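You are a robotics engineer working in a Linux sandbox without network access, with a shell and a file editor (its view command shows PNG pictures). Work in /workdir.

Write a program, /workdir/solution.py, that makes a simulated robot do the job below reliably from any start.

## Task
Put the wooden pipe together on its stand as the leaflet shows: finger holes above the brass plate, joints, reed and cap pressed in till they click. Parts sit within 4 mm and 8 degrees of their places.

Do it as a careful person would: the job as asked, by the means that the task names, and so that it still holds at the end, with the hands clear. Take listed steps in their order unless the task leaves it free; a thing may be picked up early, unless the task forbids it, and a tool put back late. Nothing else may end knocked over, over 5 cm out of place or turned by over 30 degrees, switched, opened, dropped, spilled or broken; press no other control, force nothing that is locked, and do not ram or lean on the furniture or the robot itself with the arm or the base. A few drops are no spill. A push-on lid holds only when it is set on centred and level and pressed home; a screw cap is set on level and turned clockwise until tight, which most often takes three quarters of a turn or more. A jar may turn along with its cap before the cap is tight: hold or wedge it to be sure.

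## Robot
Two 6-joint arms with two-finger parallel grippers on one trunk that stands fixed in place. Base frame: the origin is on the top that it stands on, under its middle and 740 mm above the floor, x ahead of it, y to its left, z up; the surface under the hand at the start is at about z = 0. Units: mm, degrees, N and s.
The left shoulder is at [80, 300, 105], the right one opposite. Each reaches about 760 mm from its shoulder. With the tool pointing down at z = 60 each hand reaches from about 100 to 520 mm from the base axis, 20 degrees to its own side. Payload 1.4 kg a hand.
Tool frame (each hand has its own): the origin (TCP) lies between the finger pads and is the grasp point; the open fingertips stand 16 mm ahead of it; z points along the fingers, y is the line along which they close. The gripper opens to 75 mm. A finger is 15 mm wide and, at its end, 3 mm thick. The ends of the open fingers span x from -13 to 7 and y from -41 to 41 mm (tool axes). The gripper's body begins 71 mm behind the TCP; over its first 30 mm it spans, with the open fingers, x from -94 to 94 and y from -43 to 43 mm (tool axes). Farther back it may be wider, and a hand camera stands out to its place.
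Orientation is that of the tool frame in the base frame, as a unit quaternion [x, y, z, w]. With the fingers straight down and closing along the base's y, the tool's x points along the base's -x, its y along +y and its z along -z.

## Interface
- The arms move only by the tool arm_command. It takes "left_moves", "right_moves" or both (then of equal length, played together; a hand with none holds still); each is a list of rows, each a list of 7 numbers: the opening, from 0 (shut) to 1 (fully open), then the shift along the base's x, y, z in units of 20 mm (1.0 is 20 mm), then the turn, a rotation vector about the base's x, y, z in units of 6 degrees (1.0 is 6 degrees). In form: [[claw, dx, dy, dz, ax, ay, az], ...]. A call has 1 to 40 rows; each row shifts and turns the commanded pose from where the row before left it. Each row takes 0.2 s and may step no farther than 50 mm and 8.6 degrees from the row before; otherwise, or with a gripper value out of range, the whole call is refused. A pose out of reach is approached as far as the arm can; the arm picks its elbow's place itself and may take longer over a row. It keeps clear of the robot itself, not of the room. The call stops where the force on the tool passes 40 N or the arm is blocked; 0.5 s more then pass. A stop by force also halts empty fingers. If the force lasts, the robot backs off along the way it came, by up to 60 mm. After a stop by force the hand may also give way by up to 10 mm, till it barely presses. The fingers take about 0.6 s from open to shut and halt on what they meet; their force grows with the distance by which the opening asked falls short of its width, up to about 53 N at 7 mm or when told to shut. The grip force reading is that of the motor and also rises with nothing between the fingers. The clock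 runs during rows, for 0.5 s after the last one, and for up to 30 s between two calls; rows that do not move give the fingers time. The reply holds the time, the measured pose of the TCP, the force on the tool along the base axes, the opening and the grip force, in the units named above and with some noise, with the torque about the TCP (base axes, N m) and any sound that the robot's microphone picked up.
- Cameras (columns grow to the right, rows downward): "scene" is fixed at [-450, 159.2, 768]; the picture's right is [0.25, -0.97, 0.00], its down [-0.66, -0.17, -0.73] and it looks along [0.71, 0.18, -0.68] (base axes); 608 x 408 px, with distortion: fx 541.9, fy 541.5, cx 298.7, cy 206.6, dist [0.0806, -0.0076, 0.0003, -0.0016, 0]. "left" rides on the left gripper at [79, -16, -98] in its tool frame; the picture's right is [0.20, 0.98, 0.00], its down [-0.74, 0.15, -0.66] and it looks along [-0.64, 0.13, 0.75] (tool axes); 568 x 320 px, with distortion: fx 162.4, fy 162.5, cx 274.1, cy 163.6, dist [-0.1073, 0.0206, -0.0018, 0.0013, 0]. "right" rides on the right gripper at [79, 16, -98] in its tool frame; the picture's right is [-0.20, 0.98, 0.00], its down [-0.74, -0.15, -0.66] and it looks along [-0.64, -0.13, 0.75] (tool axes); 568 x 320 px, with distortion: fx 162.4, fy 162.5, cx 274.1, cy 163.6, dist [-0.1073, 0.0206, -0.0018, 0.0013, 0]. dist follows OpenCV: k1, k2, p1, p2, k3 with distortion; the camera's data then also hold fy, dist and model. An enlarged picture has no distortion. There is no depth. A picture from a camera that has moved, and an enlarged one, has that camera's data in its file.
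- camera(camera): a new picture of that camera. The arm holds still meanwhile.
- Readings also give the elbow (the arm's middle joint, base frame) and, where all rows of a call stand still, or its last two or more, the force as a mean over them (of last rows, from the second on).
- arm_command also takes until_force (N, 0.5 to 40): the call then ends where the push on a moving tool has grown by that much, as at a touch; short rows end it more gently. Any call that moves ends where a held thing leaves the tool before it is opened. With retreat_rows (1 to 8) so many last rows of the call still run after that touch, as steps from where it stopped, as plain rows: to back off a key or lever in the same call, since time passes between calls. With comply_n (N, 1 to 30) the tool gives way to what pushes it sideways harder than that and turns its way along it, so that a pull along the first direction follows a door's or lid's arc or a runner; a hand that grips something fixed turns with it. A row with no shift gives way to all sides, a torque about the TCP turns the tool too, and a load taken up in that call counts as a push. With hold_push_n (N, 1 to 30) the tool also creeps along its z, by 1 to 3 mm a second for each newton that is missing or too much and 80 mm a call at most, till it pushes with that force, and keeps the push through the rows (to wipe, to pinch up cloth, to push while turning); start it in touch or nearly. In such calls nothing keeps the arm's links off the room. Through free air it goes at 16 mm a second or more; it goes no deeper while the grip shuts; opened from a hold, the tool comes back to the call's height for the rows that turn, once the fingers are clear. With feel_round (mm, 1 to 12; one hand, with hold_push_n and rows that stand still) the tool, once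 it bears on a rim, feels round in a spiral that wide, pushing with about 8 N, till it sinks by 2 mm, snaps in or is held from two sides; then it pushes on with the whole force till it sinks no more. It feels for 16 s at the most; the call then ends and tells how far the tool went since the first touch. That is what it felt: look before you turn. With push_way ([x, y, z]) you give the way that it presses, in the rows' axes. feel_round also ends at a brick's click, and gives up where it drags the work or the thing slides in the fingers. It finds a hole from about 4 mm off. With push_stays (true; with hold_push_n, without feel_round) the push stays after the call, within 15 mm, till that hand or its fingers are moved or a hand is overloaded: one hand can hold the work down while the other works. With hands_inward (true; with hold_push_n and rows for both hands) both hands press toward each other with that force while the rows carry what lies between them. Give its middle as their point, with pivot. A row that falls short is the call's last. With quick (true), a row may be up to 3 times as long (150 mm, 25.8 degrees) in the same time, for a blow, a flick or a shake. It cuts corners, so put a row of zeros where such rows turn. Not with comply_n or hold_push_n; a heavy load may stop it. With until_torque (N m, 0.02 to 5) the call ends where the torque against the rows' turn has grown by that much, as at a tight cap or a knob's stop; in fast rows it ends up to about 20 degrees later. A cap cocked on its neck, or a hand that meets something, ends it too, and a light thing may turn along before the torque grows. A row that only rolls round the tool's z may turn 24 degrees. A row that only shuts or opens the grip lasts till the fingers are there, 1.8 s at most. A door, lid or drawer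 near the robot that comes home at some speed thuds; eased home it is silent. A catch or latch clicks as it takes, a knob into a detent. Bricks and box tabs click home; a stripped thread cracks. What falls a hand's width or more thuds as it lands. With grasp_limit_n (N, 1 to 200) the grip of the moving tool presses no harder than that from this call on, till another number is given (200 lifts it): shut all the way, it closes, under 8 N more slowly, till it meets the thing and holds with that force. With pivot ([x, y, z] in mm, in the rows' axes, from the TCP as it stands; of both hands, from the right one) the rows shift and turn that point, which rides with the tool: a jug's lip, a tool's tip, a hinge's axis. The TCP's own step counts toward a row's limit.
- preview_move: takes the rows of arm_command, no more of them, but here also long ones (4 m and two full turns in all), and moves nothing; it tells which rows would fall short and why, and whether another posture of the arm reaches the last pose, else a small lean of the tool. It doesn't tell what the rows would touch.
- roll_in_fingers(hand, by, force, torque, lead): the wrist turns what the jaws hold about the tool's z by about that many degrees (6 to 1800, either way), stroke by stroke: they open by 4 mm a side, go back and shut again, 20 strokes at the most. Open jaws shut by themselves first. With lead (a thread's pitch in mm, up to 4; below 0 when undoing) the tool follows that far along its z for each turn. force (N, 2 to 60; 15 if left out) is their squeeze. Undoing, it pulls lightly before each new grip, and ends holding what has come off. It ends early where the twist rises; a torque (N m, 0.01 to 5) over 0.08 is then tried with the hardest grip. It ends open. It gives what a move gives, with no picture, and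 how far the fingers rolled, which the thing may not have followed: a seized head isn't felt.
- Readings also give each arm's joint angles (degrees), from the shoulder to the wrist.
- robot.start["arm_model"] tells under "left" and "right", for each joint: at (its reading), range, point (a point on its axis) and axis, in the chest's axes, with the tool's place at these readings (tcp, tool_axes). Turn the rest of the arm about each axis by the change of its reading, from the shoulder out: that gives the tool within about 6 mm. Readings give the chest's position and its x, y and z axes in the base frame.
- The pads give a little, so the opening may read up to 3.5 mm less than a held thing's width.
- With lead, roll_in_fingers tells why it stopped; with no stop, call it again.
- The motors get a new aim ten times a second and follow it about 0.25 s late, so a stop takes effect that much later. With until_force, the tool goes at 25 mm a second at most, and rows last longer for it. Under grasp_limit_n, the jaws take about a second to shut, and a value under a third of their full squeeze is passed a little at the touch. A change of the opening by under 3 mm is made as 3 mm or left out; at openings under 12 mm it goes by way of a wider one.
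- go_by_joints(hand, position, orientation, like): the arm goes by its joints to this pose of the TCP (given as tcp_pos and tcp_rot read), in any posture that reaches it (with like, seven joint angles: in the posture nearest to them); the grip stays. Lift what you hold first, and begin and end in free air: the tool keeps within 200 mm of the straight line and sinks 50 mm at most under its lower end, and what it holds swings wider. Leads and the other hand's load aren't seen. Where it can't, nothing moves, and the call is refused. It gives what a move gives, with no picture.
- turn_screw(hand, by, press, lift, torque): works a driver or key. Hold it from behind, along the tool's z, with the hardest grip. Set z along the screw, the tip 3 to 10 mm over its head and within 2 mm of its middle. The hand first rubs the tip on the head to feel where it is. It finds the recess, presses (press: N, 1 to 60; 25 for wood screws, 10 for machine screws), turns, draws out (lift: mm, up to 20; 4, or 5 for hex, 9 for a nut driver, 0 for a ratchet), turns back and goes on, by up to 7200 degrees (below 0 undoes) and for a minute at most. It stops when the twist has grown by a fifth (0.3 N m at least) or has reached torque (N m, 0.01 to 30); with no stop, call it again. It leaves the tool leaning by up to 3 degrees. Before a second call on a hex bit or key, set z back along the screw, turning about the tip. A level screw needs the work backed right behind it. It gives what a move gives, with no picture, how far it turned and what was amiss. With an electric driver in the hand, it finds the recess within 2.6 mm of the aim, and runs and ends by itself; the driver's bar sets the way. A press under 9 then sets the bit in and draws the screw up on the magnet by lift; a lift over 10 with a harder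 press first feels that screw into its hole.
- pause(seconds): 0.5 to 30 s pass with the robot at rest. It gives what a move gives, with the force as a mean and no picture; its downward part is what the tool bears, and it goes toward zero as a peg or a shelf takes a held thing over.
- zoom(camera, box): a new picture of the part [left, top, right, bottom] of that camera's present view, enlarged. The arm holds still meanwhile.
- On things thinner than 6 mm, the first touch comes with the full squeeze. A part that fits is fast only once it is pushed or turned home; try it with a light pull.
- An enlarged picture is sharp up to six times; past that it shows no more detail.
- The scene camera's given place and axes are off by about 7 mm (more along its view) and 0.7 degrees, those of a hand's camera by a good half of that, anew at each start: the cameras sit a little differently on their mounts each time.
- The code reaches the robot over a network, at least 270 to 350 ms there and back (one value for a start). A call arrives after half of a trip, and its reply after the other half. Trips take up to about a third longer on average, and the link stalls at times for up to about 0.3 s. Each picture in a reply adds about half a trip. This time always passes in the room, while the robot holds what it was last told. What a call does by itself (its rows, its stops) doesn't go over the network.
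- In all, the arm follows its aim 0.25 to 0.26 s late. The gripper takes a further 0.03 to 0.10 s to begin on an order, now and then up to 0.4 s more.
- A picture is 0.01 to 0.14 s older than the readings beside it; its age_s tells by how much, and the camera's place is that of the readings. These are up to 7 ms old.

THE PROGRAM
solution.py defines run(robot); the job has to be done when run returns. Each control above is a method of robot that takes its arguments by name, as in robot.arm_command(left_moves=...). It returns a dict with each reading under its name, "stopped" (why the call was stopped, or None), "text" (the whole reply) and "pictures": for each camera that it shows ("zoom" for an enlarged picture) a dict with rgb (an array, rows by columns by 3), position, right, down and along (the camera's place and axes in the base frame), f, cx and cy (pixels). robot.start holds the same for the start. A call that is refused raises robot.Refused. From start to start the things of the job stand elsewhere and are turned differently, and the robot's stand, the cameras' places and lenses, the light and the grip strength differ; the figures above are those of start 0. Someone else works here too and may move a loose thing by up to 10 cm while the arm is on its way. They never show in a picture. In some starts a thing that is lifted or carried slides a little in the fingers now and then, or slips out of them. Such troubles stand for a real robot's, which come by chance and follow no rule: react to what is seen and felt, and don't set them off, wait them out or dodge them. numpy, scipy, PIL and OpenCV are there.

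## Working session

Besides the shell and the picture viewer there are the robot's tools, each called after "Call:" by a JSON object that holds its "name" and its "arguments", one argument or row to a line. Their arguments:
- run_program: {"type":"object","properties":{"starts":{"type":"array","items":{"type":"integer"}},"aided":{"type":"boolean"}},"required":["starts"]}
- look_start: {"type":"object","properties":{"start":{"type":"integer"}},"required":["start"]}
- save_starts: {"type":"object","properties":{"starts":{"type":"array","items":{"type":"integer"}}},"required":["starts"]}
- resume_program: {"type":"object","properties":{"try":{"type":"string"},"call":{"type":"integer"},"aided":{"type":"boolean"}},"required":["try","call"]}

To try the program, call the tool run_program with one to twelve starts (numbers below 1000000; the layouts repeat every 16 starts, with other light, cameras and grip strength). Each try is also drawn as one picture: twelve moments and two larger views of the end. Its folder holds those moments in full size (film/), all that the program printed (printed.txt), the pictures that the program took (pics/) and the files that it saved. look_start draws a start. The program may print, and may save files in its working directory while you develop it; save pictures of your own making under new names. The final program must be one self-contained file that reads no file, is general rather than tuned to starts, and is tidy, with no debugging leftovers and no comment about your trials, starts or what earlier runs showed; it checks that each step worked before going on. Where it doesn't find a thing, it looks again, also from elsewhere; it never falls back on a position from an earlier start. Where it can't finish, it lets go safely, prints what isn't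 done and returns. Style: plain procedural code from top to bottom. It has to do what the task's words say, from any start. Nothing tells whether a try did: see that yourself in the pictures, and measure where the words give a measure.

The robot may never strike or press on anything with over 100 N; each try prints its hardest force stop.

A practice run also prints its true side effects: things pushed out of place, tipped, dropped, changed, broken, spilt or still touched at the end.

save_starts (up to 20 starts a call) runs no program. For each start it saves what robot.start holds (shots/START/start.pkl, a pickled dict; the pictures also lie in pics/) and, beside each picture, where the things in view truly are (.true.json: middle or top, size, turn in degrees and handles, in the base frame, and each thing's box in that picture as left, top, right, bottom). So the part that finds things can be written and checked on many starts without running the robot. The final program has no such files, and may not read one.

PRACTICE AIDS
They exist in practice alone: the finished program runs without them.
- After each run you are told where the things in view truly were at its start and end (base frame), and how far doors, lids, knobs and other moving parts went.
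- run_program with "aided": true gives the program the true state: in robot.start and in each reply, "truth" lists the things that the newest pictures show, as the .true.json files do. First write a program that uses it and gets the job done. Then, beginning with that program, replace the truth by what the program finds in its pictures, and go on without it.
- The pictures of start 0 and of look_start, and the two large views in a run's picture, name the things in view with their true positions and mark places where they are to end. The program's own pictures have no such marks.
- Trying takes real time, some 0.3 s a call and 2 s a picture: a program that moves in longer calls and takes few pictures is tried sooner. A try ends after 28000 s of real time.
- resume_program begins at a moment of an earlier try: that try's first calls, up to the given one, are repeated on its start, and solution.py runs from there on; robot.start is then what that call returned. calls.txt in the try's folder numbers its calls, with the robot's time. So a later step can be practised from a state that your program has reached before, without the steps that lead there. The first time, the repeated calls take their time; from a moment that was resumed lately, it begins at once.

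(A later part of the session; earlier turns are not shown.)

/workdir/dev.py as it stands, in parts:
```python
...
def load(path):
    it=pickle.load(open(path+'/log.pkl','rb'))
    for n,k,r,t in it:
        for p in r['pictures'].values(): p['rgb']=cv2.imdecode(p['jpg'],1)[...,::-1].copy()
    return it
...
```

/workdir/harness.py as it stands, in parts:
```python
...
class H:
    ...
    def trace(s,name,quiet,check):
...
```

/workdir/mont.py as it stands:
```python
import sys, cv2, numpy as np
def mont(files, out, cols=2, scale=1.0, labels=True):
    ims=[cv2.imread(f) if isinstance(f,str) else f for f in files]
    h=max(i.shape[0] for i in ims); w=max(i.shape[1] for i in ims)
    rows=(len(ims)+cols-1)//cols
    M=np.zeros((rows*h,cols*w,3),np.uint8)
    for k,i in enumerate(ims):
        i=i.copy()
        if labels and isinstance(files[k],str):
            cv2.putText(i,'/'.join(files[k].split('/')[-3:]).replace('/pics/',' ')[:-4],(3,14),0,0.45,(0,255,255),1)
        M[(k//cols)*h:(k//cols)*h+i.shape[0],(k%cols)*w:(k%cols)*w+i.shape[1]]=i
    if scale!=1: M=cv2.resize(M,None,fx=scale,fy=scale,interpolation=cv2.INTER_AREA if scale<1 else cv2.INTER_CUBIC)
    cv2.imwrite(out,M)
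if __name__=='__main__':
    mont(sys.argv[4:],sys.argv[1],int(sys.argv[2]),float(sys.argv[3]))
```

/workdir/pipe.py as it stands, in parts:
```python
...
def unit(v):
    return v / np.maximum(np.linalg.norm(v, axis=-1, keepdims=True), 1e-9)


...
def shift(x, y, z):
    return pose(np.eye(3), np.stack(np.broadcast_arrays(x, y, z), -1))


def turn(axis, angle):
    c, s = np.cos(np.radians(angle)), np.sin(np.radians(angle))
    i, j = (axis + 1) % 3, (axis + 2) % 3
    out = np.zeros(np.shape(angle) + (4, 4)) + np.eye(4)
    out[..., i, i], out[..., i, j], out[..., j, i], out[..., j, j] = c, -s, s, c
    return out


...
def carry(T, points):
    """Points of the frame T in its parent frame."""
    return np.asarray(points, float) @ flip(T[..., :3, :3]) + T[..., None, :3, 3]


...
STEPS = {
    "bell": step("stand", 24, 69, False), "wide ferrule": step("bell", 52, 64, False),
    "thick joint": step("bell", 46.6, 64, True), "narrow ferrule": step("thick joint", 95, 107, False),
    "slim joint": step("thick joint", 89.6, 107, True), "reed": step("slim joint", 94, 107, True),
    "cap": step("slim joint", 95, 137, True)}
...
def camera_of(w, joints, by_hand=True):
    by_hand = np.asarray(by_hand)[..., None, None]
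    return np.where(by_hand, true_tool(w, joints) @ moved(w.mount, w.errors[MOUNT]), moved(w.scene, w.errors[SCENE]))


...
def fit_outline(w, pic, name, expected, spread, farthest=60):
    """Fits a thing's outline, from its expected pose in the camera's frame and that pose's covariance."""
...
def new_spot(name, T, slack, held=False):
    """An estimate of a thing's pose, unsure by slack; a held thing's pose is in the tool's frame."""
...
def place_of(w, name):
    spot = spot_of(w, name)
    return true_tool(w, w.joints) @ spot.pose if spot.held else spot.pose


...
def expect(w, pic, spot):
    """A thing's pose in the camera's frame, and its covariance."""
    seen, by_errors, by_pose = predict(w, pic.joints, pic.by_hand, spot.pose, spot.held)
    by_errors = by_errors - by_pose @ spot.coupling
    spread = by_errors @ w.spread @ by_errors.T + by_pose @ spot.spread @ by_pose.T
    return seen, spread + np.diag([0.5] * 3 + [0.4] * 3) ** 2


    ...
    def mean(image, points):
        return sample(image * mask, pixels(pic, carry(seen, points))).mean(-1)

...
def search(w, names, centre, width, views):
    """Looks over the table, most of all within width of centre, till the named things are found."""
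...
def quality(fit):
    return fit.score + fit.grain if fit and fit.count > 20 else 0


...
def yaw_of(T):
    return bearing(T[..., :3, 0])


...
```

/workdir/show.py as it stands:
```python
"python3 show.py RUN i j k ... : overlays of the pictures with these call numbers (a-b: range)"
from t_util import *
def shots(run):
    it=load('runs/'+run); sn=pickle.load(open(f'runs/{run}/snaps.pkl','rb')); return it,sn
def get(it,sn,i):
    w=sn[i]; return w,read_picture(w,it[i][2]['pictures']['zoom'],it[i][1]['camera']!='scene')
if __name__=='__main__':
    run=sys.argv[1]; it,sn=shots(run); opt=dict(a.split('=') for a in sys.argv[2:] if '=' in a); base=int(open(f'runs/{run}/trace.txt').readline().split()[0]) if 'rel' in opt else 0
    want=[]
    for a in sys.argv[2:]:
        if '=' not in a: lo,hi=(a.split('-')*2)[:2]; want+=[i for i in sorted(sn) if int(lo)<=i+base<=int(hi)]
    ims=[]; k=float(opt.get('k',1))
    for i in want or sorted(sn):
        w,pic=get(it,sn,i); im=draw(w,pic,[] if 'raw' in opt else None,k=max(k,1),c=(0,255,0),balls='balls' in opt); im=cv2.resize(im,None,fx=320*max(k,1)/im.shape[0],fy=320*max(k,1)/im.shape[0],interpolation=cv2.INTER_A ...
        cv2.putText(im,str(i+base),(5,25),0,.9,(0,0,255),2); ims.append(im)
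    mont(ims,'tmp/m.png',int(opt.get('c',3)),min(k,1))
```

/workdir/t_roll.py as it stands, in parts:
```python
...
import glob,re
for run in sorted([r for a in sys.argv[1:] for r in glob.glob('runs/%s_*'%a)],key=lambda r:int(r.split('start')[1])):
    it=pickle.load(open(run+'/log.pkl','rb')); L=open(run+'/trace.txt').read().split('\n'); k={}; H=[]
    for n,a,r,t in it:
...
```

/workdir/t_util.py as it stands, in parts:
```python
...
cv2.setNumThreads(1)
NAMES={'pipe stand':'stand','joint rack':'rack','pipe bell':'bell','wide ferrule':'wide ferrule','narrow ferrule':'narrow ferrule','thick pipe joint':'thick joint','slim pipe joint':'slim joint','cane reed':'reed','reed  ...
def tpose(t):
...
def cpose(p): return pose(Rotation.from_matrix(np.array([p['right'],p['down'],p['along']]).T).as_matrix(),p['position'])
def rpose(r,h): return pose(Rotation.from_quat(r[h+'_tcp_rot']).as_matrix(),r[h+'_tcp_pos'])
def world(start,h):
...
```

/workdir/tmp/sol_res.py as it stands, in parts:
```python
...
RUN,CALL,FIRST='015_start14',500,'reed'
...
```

```bash
cd /workdir && cat > t_tr.py <<'E'
"python3 t_tr.py RUN lo hi name name..: truth call by call"
from t_util import *
run,lo,hi,*names=sys.argv[1:]; it=pickle.load(open('runs/'+run+'/log.pkl','rb')); last=None
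for i,(n,a,r,t) in enumerate(it):
    tr={NAMES[x['name']]:x for x in r.get('truth') or []}
    if int(lo)<=i<=int(hi):
        s=' | '.join('%s %s t%s'%(m[:4],np.array(tr[m]['centre']).astype(int),tr[m]['tilt']) for m in tr if any(m.startswith(x) for x in names)); h=[x[:-6] for x in a if x.endswith('_moves')]
        if s!=last or (h and n=='arm_command'): print(i,n[:4],s,*([r[h[0]+'_tcp_pos'],r[h[0]+'_ft_force'],len(a[h[0]+'_moves']),(r['stopped'] or '')[:60]] if h and n=='arm_command' else []))
        last=s
E
python3 t_tr.py 018_start21 603 622 cap reed slim;  python3 t_tr.py 018_start21 648 668 cap reed slim; python3 show.py 018_start21 605 610 611 615 616 649 c=3 k=1
```

```text
603 zoom slim [ 261 -414  215] t1 | reed [ 262 -413  277] t1 | cap [ 260 -410  347] t1
607 arm_ slim [ 261 -414  215] t1 | reed [ 262 -413  277] t1 | cap [ 256 -410  332] t0 [246.5, -413.4, 353.9] [-0.7, 0.1, 2.4] 4 
608 arm_ slim [ 261 -414  215] t1 | reed [ 262 -413  277] t1 | cap [ 256 -411  333] t1 [245.8, -414.6, 354.5] [0.5, 1.3, 1.0] 1 
609 arm_ slim [ 261 -414  215] t1 | reed [ 262 -413  277] t1 | cap [ 256 -411  333] t1 [246.3, -414.1, 354.8] [-0.5, 0.8, -2.3] 1 
610 zoom slim [ 261 -414  215] t1 | reed [ 262 -413  277] t1 | cap [ 256 -411  334] t1
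612 arm_ slim [ 261 -414  215] t1 | reed [ 262 -413  277] t1 | cap [ 257 -411  334] t1 [247.5, -413.3, 354.9] [-0.9, -1.2, 0.6] 1 
613 arm_ slim [ 261 -414  215] t1 | reed [ 262 -413  277] t1 | cap [ 257 -410  333] t1 [246.9, -414.2, 354.7] [0.5, 0.2, -0.1] 1 
614 arm_ slim [ 267 -419  215] t3 | reed [ 271 -420  277] t4 | cap [ 266 -417  324] t6 [254.1, -419.7, 343.6] [0.8, 0.2, 6.9] 11 
617 arm_ slim [ 271 -421  216] t5 | reed [ 277 -424  277] t6 | cap [ 273 -422  324] t6 [260.8, -424.8, 342.4] [-0.7, 1.7, 7.3] 6 
618 arm_ slim [ 271 -421  215] t5 | reed [ 276 -424  277] t6 | cap [ 273 -421  324] t6 [261.0, -423.9, 342.1] [-0.8, -0.6, 7.5] 1 
619 arm_ slim [ 271 -421  215] t5 | reed [ 276 -423  277] t6 | cap [ 273 -421  324] t6 [260.8, -423.4, 342.0] [-1.1, -0.6, 8.3] 1 
620 arm_ slim [ 270 -420  215] t5 | reed [ 276 -423  277] t6 | cap [ 272 -420  323] t6 [260.6, -422.7, 342.2] [-0.6, -1.1, 7.9] 1 
621 arm_ slim [ 261 -415  215] t1 | reed [ 262 -415  277] t1 | cap [ 261 -412  295] t2 [251.2, -415.2, 316.6] [-0.3, -1.4, 1.2] 1 
622 arm_ slim [ 261 -414  215] t1 | reed [ 261 -414  277] t1 | cap [ 262 -411  340] t3 [252.9, -413.5, 362.5] [-0.8, -0.2, -1.0] 13 
648 zoom slim [ 261 -414  215] t1 | reed [ 261 -414  277] t1 | cap [ 266 -420  344] t1
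651 arm_ slim [ 261 -414  215] t1 | reed [ 261 -414  277] t1 | cap [ 261 -412  331] t1 [249.5, -414.2, 351.9] [0.0, -0.9, 0.9] 4 
652 arm_ slim [ 261 -414  215] t1 | reed [ 261 -414  277] t1 | cap [ 260 -412  330] t1 [248.4, -414.4, 350.3] [0.3, -0.3, 1.5] 1 
653 arm_ slim [ 261 -414  215] t1 | reed [ 261 -414  277] t1 | cap [ 260 -413  330] t1 [248.5, -415.5, 351.3] [0.5, 1.0, -1.5] 1 
654 arm_ slim [ 261 -414  215] t1 | reed [ 261 -414  277] t1 | cap [ 260 -413  332] t1 [249.4, -414.7, 353.2] [-0.9, -0.1, -1.0] 1 
655 arm_ slim [ 261 -414  215] t1 | reed [ 261 -414  277] t1 | cap [ 260 -413  330] t0 [248.3, -414.9, 350.9] [-0.2, 0.5, 0.7] 1 
658 arm_ slim [ 261 -414  215] t1 | reed [ 261 -414  277] t1 | cap [ 260 -412  331] t1 [247.7, -414.5, 352.0] [1.9, 0.6, -1.7] 1 
659 arm_ slim [ 261 -414  215] t1 | reed [ 261 -414  277] t1 | cap [ 259 -412  302] t1 [246.5, -414.6, 322.8] [0.5, -0.5, 0.4] 11 
662 arm_ slim [ 261 -414  215] t1 | reed [ 261 -414  277] t1 | cap [ 259 -412  301] t1 [246.5, -414.4, 321.3] [0.2, 1.1, 1.3] 1 
663 arm_ slim [ 260 -415  215] t1 | reed [ 260 -414  277] t1 | cap [ 258 -412  301] t1 [245.5, -414.7, 321.2] [0.2, -0.2, 0.8] 1 
664 arm_ slim [ 261 -415  215] t1 | reed [ 261 -414  277] t1 | cap [ 259 -413  301] t1 [247.2, -415.2, 321.5] [-1.0, -0.3, -1.4] 1 
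665 arm_ slim [ 261 -415  215] t1 | reed [ 261 -414  277] t1 | cap [ 258 -413  302] t1 [246.1, -415.1, 322.9] [-0.3, 0.1, 0.7] 1 
666 arm_ slim [ 261 -415  215] t1 | reed [ 261 -414  277] t1 | cap [ 259 -413  302] t1 [247.1, -414.9, 322.4] [-1.2, 0.3, 0.9] 1 
667 arm_ slim [ 260 -415  215] t1 | reed [ 261 -414  277] t1 | cap [ 258 -413  297] t1 [246.1, -414.5, 317.1] [-0.6, -1.0, 0.1] 2 
668 arm_ slim [ 260 -415  215] t1 | reed [ 261 -414  277] t1 | cap [ 259 -413  296] t1 [246.5, -415.5, 316.9] [-0.2, 0.0, 0.5] 1 
```

View /workdir/tmp/m.png

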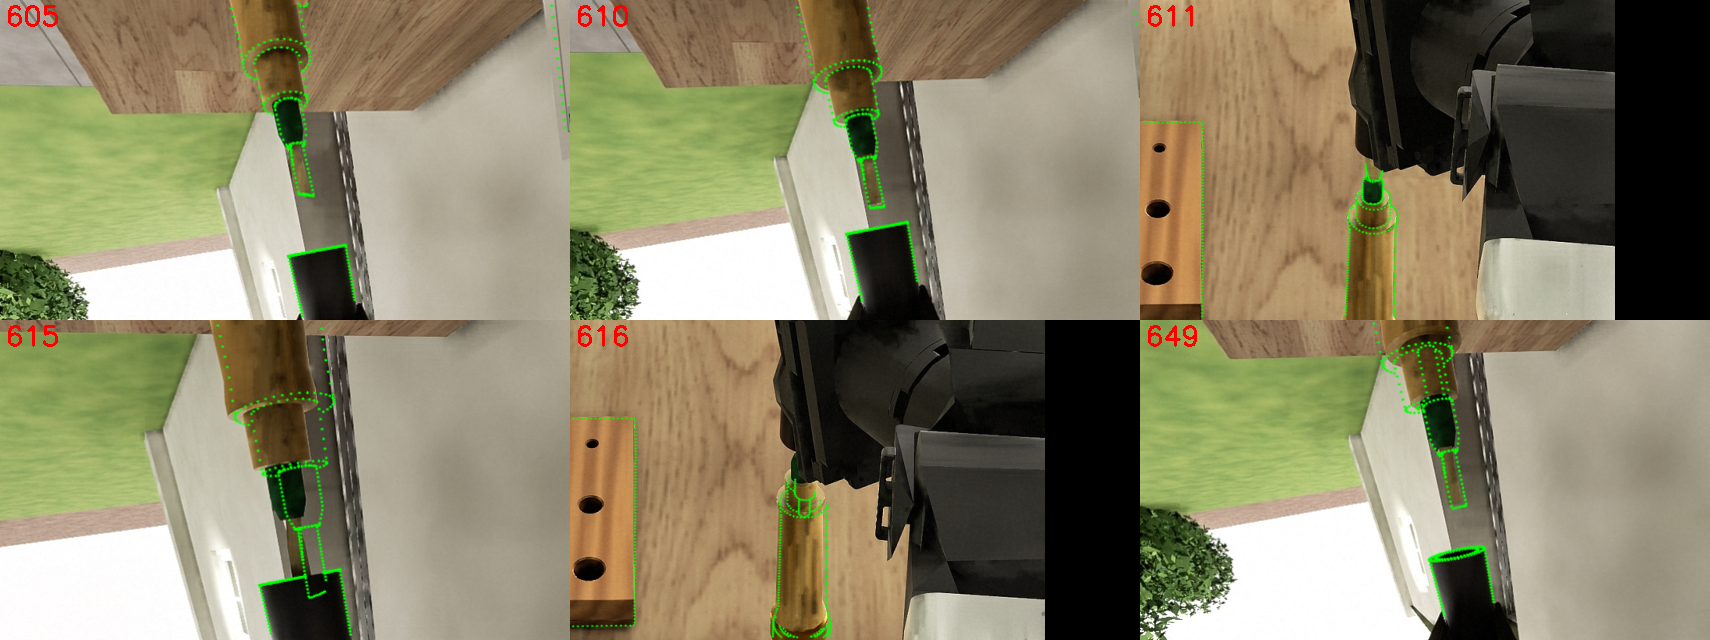

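```bash
cd /workdir && cat > t_off.py <<'E'
"true offset of the held part from what it goes on after each line_up: along the hand camera's view, and across"
from t_util import *
import glob,re
R={}
for run in sorted([r for a in sys.argv[1:] for r in glob.glob('runs/%s_*'%a)],key=lambda r:int(r.split('start')[1])):
    it=pickle.load(open(run+'/log.pkl','rb')); L=open(run+'/trace.txt').read().split('\n'); k={}; H=[]
    for n,a,r,t in it:
        for x in r.get('truth') or []: k={**k,NAMES[x['name']]:x}
        H.append(k)
    for j,l in enumerate(L):
        m=re.search(r'line_up\((.*?),.*,(.*)\)',l)
        if not m: continue
        n=m.group(1); e=next(j2 for j2 in range(j+1,len(L)) if '->' in L[j2]); i=int(L[e].split()[0]); h='left' if H[i]['stand']['centre'][1]>0 else 'right'
        r=next(it[q][2] for q in range(i,0,-1) if h+'_tcp_rot' in it[q][2]); T=rpose(r,h); cam=carry(T,[[79,16 if h=='right' else -16,-98]])[0]
        on=STEPS[n].on; tp=lambda x:shift(*x['centre'])
        d=np.subtract(H[i][n]['centre'],H[i]['reed' if n=='cap' else {'thick joint':'wide ferrule','slim joint':'narrow ferrule'}.get(n,on)]['centre'])[:2]; v=unit((T[:3,3]-cam)[:2])
        sc=sum('scene' in x and 'FAIL' not in x for x in L[j:e] if 'recheck '+n in x)>0
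        R.setdefault(n+(m.group(2)[:3] if n=='cap' else ''),[]).append((d@v,d@[-v[1],v[0]],sc,run[5:].replace('_start','/')))
for n,v in R.items():
    a=np.array([x[:2] for x in v]); print(n,len(v),'mean',a.mean(0),'sd',a.std(0),' '.join('%s:%.0f,%.0f%s'%(x[3],x[0],x[1],'' if x[2] else '!') for x in v if np.hypot(*x[:2])>(2.4 if n[:3]!='cap' else 0)))
E
python3 t_off.py 015 018
```

```text
bell 21 mean [ 0.8  3.8] sd [  4.5  17.3] 015/12:21,81 018/21:-3,-1
wide ferrule 20 mean [ 0.1 -0.0] sd [ 1.0  0.8] 
thick joint 21 mean [ 0.8 -0.2] sd [ 0.7  1.1] 015/15:2,-3 015/15:2,-3
narrow ferrule 20 mean [-0.9 -0.6] sd [ 1.3  1.3] 015/14:-2,-3! 018/16:-3,0! 018/21:-4,1 018/22:-2,2
slim joint 20 mean [ 0.1 -0.2] sd [ 0.9  0.9] 
reed 22 mean [ 1.0 -0.2] sd [ 1.8  0.9] 015/2:4,-1! 015/2:3,-2! 015/2:5,-1! 015/2:5,-1! 018/29:3,-1
cap143 16 mean [-1.9  0.2] sd [ 1.9  1.3] 015/2:1,0 015/8:-5,-2 015/9:-5,-1 015/15:-3,-2 018/16:-2,1! 018/19:-1,0 018/20:-1,1 018/21:-6,1! 018/21:-2,1! 018/22:-1,3 018/23:-1,0 018/28:-1,2 018/29:-1,1 018/30:-0,-1 018/31:-3,-1
cap113 16 mean [-0.7  0.3] sd [ 0.9  0.9] 015/2:-0,1 015/8:-1,-1 015/9:1,0 015/15:-1,-1 018/17:-1,1 018/19:-1,0 018/21:-2,2! 018/21:-2,0! 018/22:0,2 018/23:-1,0 018/28:-2,1 018/29:-1,1 018/30:-1,-1
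```

```bash
cd /workdir && cat > t_off2.py <<'E'
"depth error of the line-up: as estimated, and from the hand's picture alone"
from show import *
import glob,re
from multiprocessing import Pool
def work(run):
    it,sn=shots(run[5:]); L=open(run+'/trace.txt').read().split('\n'); k={}; H=[]; out=[]
    for n,a,r,t in it:
        for x in r.get('truth') or []: k={**k,NAMES[x['name']]:x}
        H.append(k)
    for j,l in enumerate(L):
        m=re.search(r'line_up\((.*?),.*,(.*)\)',l)
        if not m or m.group(1) not in('cap','reed','narrow ferrule') or (m.group(1)=='cap' and m.group(2)[:3]!='143'): continue
        n=m.group(1); on=STEPS[n].on; e=next(j2 for j2 in range(j+1,len(L)) if '->' in L[j2])
        for x in L[j:e]:
            if 'recheck '+n+' hand' not in x: continue
            i=int(x.split()[0]); w,pic=get(it,sn,i); C=camera_of(w,pic.joints); A=turn(Z,yaw_of(place_of(w,'stand'))-H[i]['stand']['yaw'])
            v=unit(((place_of(w,on)-C)[:3,3])*[1,1,0]); ref='reed' if n=='cap' else on
            true=A[:3,:3]@np.subtract(H[i][n]['centre'],H[i][ref]['centre'])@v
            mid=lambda nm,T:carry(T,[UP*SHAPES[nm].height*(1 if nm==on else .5)])[0]
            est=(mid(n,place_of(w,n))-mid(on,place_of(w,on)))@v; row=[est-true]
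            for nm in [on]+(['reed','narrow ferrule'] if n=='cap' else []):
                f=fit_outline(w,pic,nm,*expect(w,pic,new_spot(nm,place_of(w,nm),(5,5,5,1.5,1.5,5))))
                row.append((mid(n,place_of(w,n))-mid(nm,C@f.seen))@v-true if quality(f)>.8 else np.nan)
            out.append((n,run[5:],i,np.array(row),np.linalg.norm((place_of(w,on)-C)[:2,3])))
    return out
if __name__=='__main__':
    with Pool(2) as p: R=sum(p.map(work,[r for a in sys.argv[1:] for r in sorted(glob.glob('runs/%s_*'%a))]),[])
    for n in('narrow ferrule','reed','cap'):
        a=np.array([r[3] for r in R if r[0]==n]); print(n,len(a),'mean',np.nanmean(a,0),'sd',np.nanstd(a,0))
        if n!='narrow ferrule': print(' '.join('%s/%d:%s'%(r[1][9:],r[2],r[3]) for r in R if r[0]==n and (n=='cap' or abs(r[3][0])>2)))
E
OMP_NUM_THREADS=1 python3 t_off2.py 015 018 2>&1 | tail -8
```

```text
  a=np.array([r[3] for r in R if r[0]==n]); print(n,len(a),'mean',np.nanmean(a,0),'sd',np.nanstd(a,0))
numpy/lib/_nanfunctions_impl.py:2015: RuntimeWarning: Degrees of freedom <= 0 for slice.
  var = nanvar(a, axis=axis, dtype=dtype, out=out, ddof=ddof,
narrow ferrule 34 mean [ 1.0  0.7] sd [ 1.1  1.2]
reed 39 mean [-0.4 -2.7] sd [ 1.8  2.0]
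2/709:[ 4.2 -4.7] 2/712:[-3.2 -4.6] 2/744:[-2.3 -5.6] 2/758:[-4.4 -6.3] 2/773:[-5.0 -6.2] 21/513:[-2.2 -0.5] 23/569:[-2.2 -6.1] 29/618:[-2.5 -3.7] 29/623:[-2.7 -4.1]
cap 30 mean [ 2.2 -1.2  0.4  nan] sd [ 2.8  1.2  1.7  nan]
15/574:[ 2.7 -1.6 -0.6  nan] 2/864:[-3.5 -1.7 -1.4  nan] 2/869:[-2.0 -1.0 -1.2  nan] 8/722:[ 6.6 -0.6  0.4  nan] 8/727:[ 4.9 -2.5  0.2  nan] 9/795:[ 5.6 -0.3  2.7  nan] 9/799:[ 4.8 -0.5  2.4  nan] 16/589:[ 1.2 -2.7 -2.9  nan] 16/594:[ 1.0 -2.9 -3.4  nan] 17/692:[ 1.0 -0.3  1.1  nan] 17/695:[ 0.4 -1.0  0.7  nan] 19/691:[ 1.7 -1.6 -0.2  nan] 19/697:[ 2.1 -2.0  0.6  nan] 20/603:[ 1.2  0.1 -1.1  nan] 21/605:[ 5.4  0.6  1.9  nan] 21/610:[ 6.1  0.1  2.8  nan] 21/649:[-7.1 -1.7  3.9  nan] 21/656:[ 1.1 -2.0  3.1  nan] 22/704:[ 3.0  0.1  2.0  nan] 22/709:[ 1.8 -0.9  2.1  nan] 23/687:[ 5.9  1.1 -1.0  nan] 23/691:[ 2.9 -3.6  0.0  nan] 28/627:[ 2.4  0.7  0.1  nan] 28/631:[ 2.4 -1.5 -0.2  nan] 29/687:[ 2.2 -3.2 -1.5  nan] 29/691:[ 0.1 -3.6 -2.3  nan] 30/685:[ 2.9  0.0  0.3  nan] 30/692:[ 1.3 -1.0  0.3  nan] 31/662:[ 3.7 -0.2  1.4  nan] 31/667:[ 2.8 -1.9  0.8  nan]
```

```bash
cd /workdir && ls && wc -l src/*.py && cat src/a_head.py src/b_shapes.py
```

```text
__pycache__
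calib0.py
calib1.py
calib2.py
calib3.py
calib4.py
calib5.py
calib6.py
dev.py
ed.py
harness.py
kin.py
mont.py
pics
pipe.py
runs
shape.py
shape2.py
shape3.py
shots
show.py
solution.py
src
start0
stiff1.py
t_area.py
t_base.py
t_boot.py
t_cal.py
t_col.py
t_crop.py
t_d.py
t_det.py
t_e.py
t_end.py
t_first.py
t_flex.py
t_h.py
t_holes.py
t_holes2.py
t_hv.py
t_j.py
t_k.py
t_lay.py
t_lean.py
t_leash.py
t_log.py
t_map.py
t_moved.py
t_off.py
t_off2.py
t_p.py
t_plan.py
t_r.py
t_reed.py
t_reedshape.py
t_roll.py
t_ry.py
t_ry2.py
t_sc.py
t_self.py
t_self2.py
t_slip.py
t_snap.py
t_t.py
t_tone.py
t_tr.py
t_util.py
t_v1.py
t_v2.py
t_v3.py
t_why.py
t_x.py
t_x2.py
tmp
vis.py
  102 src/a_head.py
  156 src/b_shapes.py
  128 src/c_arm.py
   88 src/d_outline.py
  150 src/e_picture.py
   84 src/f_estimate.py
  101 src/g_find.py
  107 src/h_paths.py
  130 src/i_moves.py
  166 src/j_look.py
  129 src/k_close.py
  149 src/l_grasp.py
  356 src/m_fit.py
   76 src/z_run.py
 1922 total
"""Put the wooden pipe together on its stand.

The things are found by their colours and outlines. Every outline that is seen
also refines a model of how the arm and the cameras differ from their readings,
and all moves are planned in that corrected frame (z = 0 is the table).
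Units: mm, degrees, N. Poses are 4 x 4 matrices; most helpers take stacks of them.
"""
from types import SimpleNamespace

import cv2
import numpy as np
from scipy.sparse.csgraph import dijkstra
from scipy.spatial import ConvexHull
from scipy.spatial.transform import Rotation

X, Y, Z = 0, 1, 2
UP = np.array([0.0, 0.0, 1.0])


# ---------------------------------------------------------------- geometry

def unit(v):
    return v / np.maximum(np.linalg.norm(v, axis=-1, keepdims=True), 1e-9)


def flip(matrix):
    return np.swapaxes(matrix, -1, -2)


def wrap(angle, period=360):
    return (angle + period / 2) % period - period / 2


def bearing(v):
    return np.degrees(np.arctan2(v[..., 1], v[..., 0]))


def pose(rotation, place):
    place = np.asarray(place, float)
    out = np.zeros(np.broadcast_shapes(rotation.shape[:-2], place.shape[:-1]) + (4, 4))
    out[..., :3, :3], out[..., :3, 3], out[..., 3, 3] = rotation, place, 1
    return out


def shift(x, y, z):
    return pose(np.eye(3), np.stack(np.broadcast_arrays(x, y, z), -1))


def turn(axis, angle):
    c, s = np.cos(np.radians(angle)), np.sin(np.radians(angle))
    i, j = (axis + 1) % 3, (axis + 2) % 3
    out = np.zeros(np.shape(angle) + (4, 4)) + np.eye(4)
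    out[..., i, i], out[..., i, j], out[..., j, i], out[..., j, j] = c, -s, s, c
    return out


def inverse(T):
    back = flip(T[..., :3, :3])
    return pose(back, -(back @ T[..., :3, 3:])[..., 0])


def carry(T, points):
    """Points of the frame T in its parent frame."""
    return np.asarray(points, float) @ flip(T[..., :3, :3]) + T[..., None, :3, 3]


def moved(T, twist):
    """T shifted by twist[:3] and turned about its own origin by twist[3:]."""
    twist = np.asarray(twist, float)
    spin = Rotation.from_rotvec(twist[..., 3:], degrees=True).as_matrix()
    return pose(spin @ T[..., :3, :3], T[..., :3, 3] + twist[..., :3])


def gap(T, start):
    """The twist that moves start to T."""
    spin = Rotation.from_matrix(T[..., :3, :3] @ flip(start[..., :3, :3])).as_rotvec(degrees=True)
    return np.concatenate([T[..., :3, 3] - start[..., :3, 3], spin], -1)


def lever(offset):
    """Maps a twist about a point to the same twist about that point plus offset."""
    out = np.zeros(offset.shape[:-1] + (6, 6)) + np.eye(6)
    out[..., :3, 3:] = np.radians(flip(np.cross(np.eye(3), offset[..., None, :])))
    return out


def axes_of(T):
    """Maps a twist in the axes of T to its parent's axes."""
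    out = np.zeros(T.shape[:-2] + (6, 6))
    out[..., :3, :3] = out[..., 3:, 3:] = T[..., :3, :3]
    return out


def grid(*values):
    return [a.ravel() for a in np.meshgrid(*values, indexing="ij")]


def ring(radius, height, count=12):
    angle = np.arange(count) * 2 * np.pi / count
    return np.c_[radius * np.cos(angle), radius * np.sin(angle), np.full(count, height)]


# ---------------------------------------------------------------- the things

def lathe(*profile):
    """A turned solid, from its (radius, height) profile, walked anticlockwise."""
    profile = np.array(profile, float)
    walls = ConvexHull(np.r_[profile, profile * [-1, 1]]).equations
    return {"profile": profile, "walls": walls[walls[:, 0] > -1e-6]}


def block(corners):
    """A convex solid. A ridge holds its two ends and the planes that meet in it."""
    hull = ConvexHull(np.array(corners, float))
    planes = hull.equations
    ridges = [np.r_[hull.points[np.delete(face, k)].ravel(), planes[i], planes[j]]
              for i, face in enumerate(hull.simplices) for k, j in enumerate(hull.neighbors[i])
              if j > i and planes[i, :3] @ planes[j, :3] < 0.9999]
    return {"planes": np.unique(planes.round(6), axis=0), "ridges": np.array(ridges)}


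def mirrored(*corners):
    return [(i * x, j * y, z) for x, y, z in corners for i in (1, -1) for j in (1, -1)]


def slab(x, y, height, bevel):
    levels = [(bevel, bevel, 0), (0, bevel, bevel), (bevel, 0, bevel)]
    levels += [(u, v, height - h) for u, v, h in levels]
    return block(mirrored(*[(x - u, y - v, h) for u, v, h in levels]))


def mark(*corners):
    """The border of a patch on a top face."""
    return {"border": np.array(corners + corners[:1], float)}


def stem(low, high, count=5):
    return np.linspace([0, 0, low], [0, 0, high], count)


def patch(xs, ys, zs):
    return np.column_stack(grid(xs, ys, zs))


def lying(middle, height, tilt=90):
    return shift(0, 0, height) @ turn(Y, tilt) @ shift(0, 0, -middle)


def frame_of(x, y, z):
    return np.array([(x * i, y * j, z) for i in (-1, -0.5, 0, 0.5, 1) for j in (-1, -0.5, 0, 0.5, 1)
                     if max(abs(i), abs(j)) == 1])


def shape(solids, paint, halo, rests):
    """paint: points that show a colour from any side; halo: points just outside;
    rests: the ways it can stand or lie over the origin."""
    corners = np.concatenate([
        np.concatenate([ring(r, h, 6) for r, h in solid["profile"] if r > 0]) if "profile" in solid
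        else np.linspace(solid["ridges"][:, :3], solid["ridges"][:, 3:6], 5).reshape(-1, 3)
        for solid in solids if "border" not in solid])
    middle = (corners.min(0) + corners.max(0)) / 2
    return SimpleNamespace(solids=solids, paint=paint, halo=halo, rests=rests, corners=corners, middle=middle,
                           size=np.linalg.norm(corners - middle, axis=1).max(), height=corners[:, 2].max(),
                           turned=all("profile" in solid for solid in solids))


def sleeve(radius, *heights):
    return np.concatenate([ring(radius, h, 6) for h in heights])


def on_board(us, vs, out=0):
    """Points of the leaflet's sloping board, across it and up it."""
    return carry(shift(0, -94.5, 0) @ turn(X, 60), patch(us, vs, out))


# Mean and spread of brightness, redness and yellowness, against the table's.
COLOURS = {
    "table": ((-0.1, 0, 0), (0.3, 0.04, 0.045)), "white": ((0.28, -0.14, -0.18), (0.25, 0.05, 0.06)),
    "stone": ((0, -0.16, -0.25), (0.25, 0.05, 0.06)), "brass": ((-0.4, 0.09, 0.62), (0.55, 0.13, 0.27)),
    "cherry": ((-0.05, 0.12, 0.15), (0.25, 0.05, 0.06)), "boxwood": ((-0.05, 0.02, 0.29), (0.45, 0.08, 0.13)),
    "steel": ((-0.2, -0.11, -0.13), (0.55, 0.06, 0.08)), "red": ((-0.6, 0.8, 0.1), (0.5, 0.3, 0.2)),
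    "green": ((-1.1, -0.45, 0.22), (0.5, 0.25, 0.15)), "cane": ((0.15, -0.05, 0.05), (0.3, 0.05, 0.07)),
    "black": ((-1.2, -0.1, -0.17), (0.45, 0.07, 0.1))}
STANDING = np.eye(4)
SHAPES = {
    "leaflet": shape(
        [block(np.r_[on_board([-211, 211], [0, 299]), on_board([-211, 211], [3, 299], -1.5)])],
        [("white", on_board([-195, -120, -40, 40, 120, 195], [12, 130, 255]))],
        np.r_[patch([-180, -90, 0, 90, 180], [-116], 0), on_board([-232, 232], [15, 50])], [STANDING]),
    "stand": shape(
        [slab(60, 60, 22, 1.9), lathe((0, 22), (8.2, 22), (8.2, 67), (6.2, 69), (0, 69)),
         mark((-35, -57, 22.5), (35, -57, 22.5), (35, -44, 22.5), (-35, -44, 22.5))],
        [("stone", np.r_[patch([-48, 48], [-48, 0, 48], 22), patch([-24, 24], [-24, 24, 48], 22)]),
         ("brass", patch([-22, 0, 22], [-50.5], 22))],
        frame_of(76, 76, 11), [STANDING]),
    "rack": shape(
        [slab(85, 28, 24, 1)],
        [("cherry", patch([-78, -32, 32, 78], [-18, 0, 18], 24))],
        np.r_[frame_of(100, 45, 12), patch([-98, 98], [-12, 12], 24)], [STANDING]),
    "bell": shape(
        [lathe((0, 0), (35.1, 0), (35.1, 2.3), (29.1, 8.9), (22.8, 15.4), (17.4, 26.1), (16.5, 36.3), (16.5, 45.7),
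               (16.7, 52), (13.2, 52), (13.2, 64), (10.3, 64), (10.3, 40), (0, 40))],
        [("boxwood", np.r_[ring(22, 8, 6), stem(15, 40, 3)])], np.r_[ring(45, 4), ring(27, 45, 6)],
        [STANDING, lying(32, 23.1, 109.5)]),
    "wide ferrule": shape(
        [lathe((14.15, 0), (17, 0), (17, 11.8), (14.15, 11.8))],
        [("steel", np.r_[ring(15.5, 11, 8), ring(15.5, 5, 8)])], ring(25, 6), [STANDING]),
    "thick joint": shape(
        [lathe((0, 0), (6.25, 0), (8.7, 2.9), (8.7, 17.4), (16, 17.4), (16, 20.8), (14.4, 26.4), (12.95, 86.5),
               (13.55, 95), (10.55, 95), (10.55, 107), (8.2, 107), (8.2, 80), (0, 80))],
        [("boxwood", stem(30, 98, 7)), ("red", stem(7, 9, 1))], sleeve(22, 20, 55, 90),
        [lying(53.5, 15, 91), STANDING]),
    "narrow ferrule": shape(
        [lathe((11.6, 0), (14.5, 0), (14.5, 11.8), (11.6, 11.8))],
        [("brass", np.r_[ring(13, 11, 8), ring(13, 5, 8)])], ring(22, 6), [STANDING]),
    "slim joint": shape(
        [lathe((0, 0), (4.5, 0), (6.7, 2.9), (6.7, 17.4), (13.5, 17.4), (13.5, 20.8), (12.2, 25.8), (11, 86.3),
               (11.7, 95), (8, 95), (8, 107), (4, 107), (4, 90), (0, 90))],
        [("boxwood", stem(30, 98, 7))], sleeve(20, 40, 65, 90), [shift(0, 0, 7), lying(53.5, 12.7, 91)]),
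    "reed": shape(
        [lathe((0, 0), (2.6, 0), (2.6, 13), (4.75, 13), (4.75, 22.2), (3.2, 26), (0, 26)),
         block(mirrored((3.8, 0, 26), (0, 2.8, 26), (5.6, 0, 33.8), (0, 1.6, 33.8), (5.9, 0, 43), (0, 0.6, 43)))],
        [("green", stem(17, 21, 2)), ("cane", stem(34, 38, 1))], sleeve(13, 20, 36),
        [shift(0, 0, 11), lying(21.5, 4.8) @ turn(Z, 90)]),
    "cap": shape(
        [lathe((0, 45), (8.4, 45), (8.4, 1.1), (9.3, 0), (12.05, 0), (11.9, 47.5), (8.55, 53), (0, 53))],
        [("black", stem(8, 45))], np.r_[sleeve(20, 10, 43), stem(-14, 67, 2)], [lying(26.5, 12), STANDING]),
}
RACKED = ("slim joint", "reed")
# Turns after which a thing has nearly the same outline.
TWINS = {"stand": turn(Z, np.arange(0, 360, 90)), "reed": turn(Z, np.arange(0, 180, 30)),
         "cap": np.array([STANDING, shift(0, 0, 53) @ turn(X, 180)])}
# Radius and height of each finger hole. They face a joint's -y, as the plate does the stand's.
HOLES = {"thick joint": [(13.85, 40), (13.35, 60), (12.85, 79)],
         "slim joint": [(11.4, 34), (11.1, 50), (10.8, 66), (10.5, 81)]}


def step(on, seat, entry, clicks):
    """A part goes on another: it meets it at the height entry and is home at seat."""
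    return SimpleNamespace(on=on, seat=seat, entry=entry, clicks=clicks)


def hold(width, heights, pinch=(-2, 5), squeeze=60, lowest=0):
    """The fingers take a thing at one of the heights, where it has that width, with their point pinch (x, z).
    Where their tips would get under the height lowest, they take it a little higher."""
    return SimpleNamespace(width=width, heights=heights, pinch=pinch, squeeze=squeeze, lowest=lowest)


STEPS = {
    "bell": step("stand", 24, 69, False), "wide ferrule": step("bell", 52, 64, False),
    "thick joint": step("bell", 46.6, 64, True), "narrow ferrule": step("thick joint", 95, 107, False),
    "slim joint": step("thick joint", 89.6, 107, True), "reed": step("slim joint", 94, 107, True),
    "cap": step("slim joint", 95, 137, True)}
HOLDS = {
    "stand": hold(16.4, [54]), "bell": hold(33, [42]), "wide ferrule": hold(34, [8], (1, 11.5), 30, 2.5),
    "thick joint": hold(27, [42, 56, 70, 82]), "narrow ferrule": hold(29, [8], (1, 11.5), 30, 2.5),
    "slim joint": hold(23, [42, 58, 74], (-2, 7)), "reed": hold(9.5, [21], (1, 12.5), 60, 16.5),
    "cap": hold(24, [24, 34], (-2, 8))}
```

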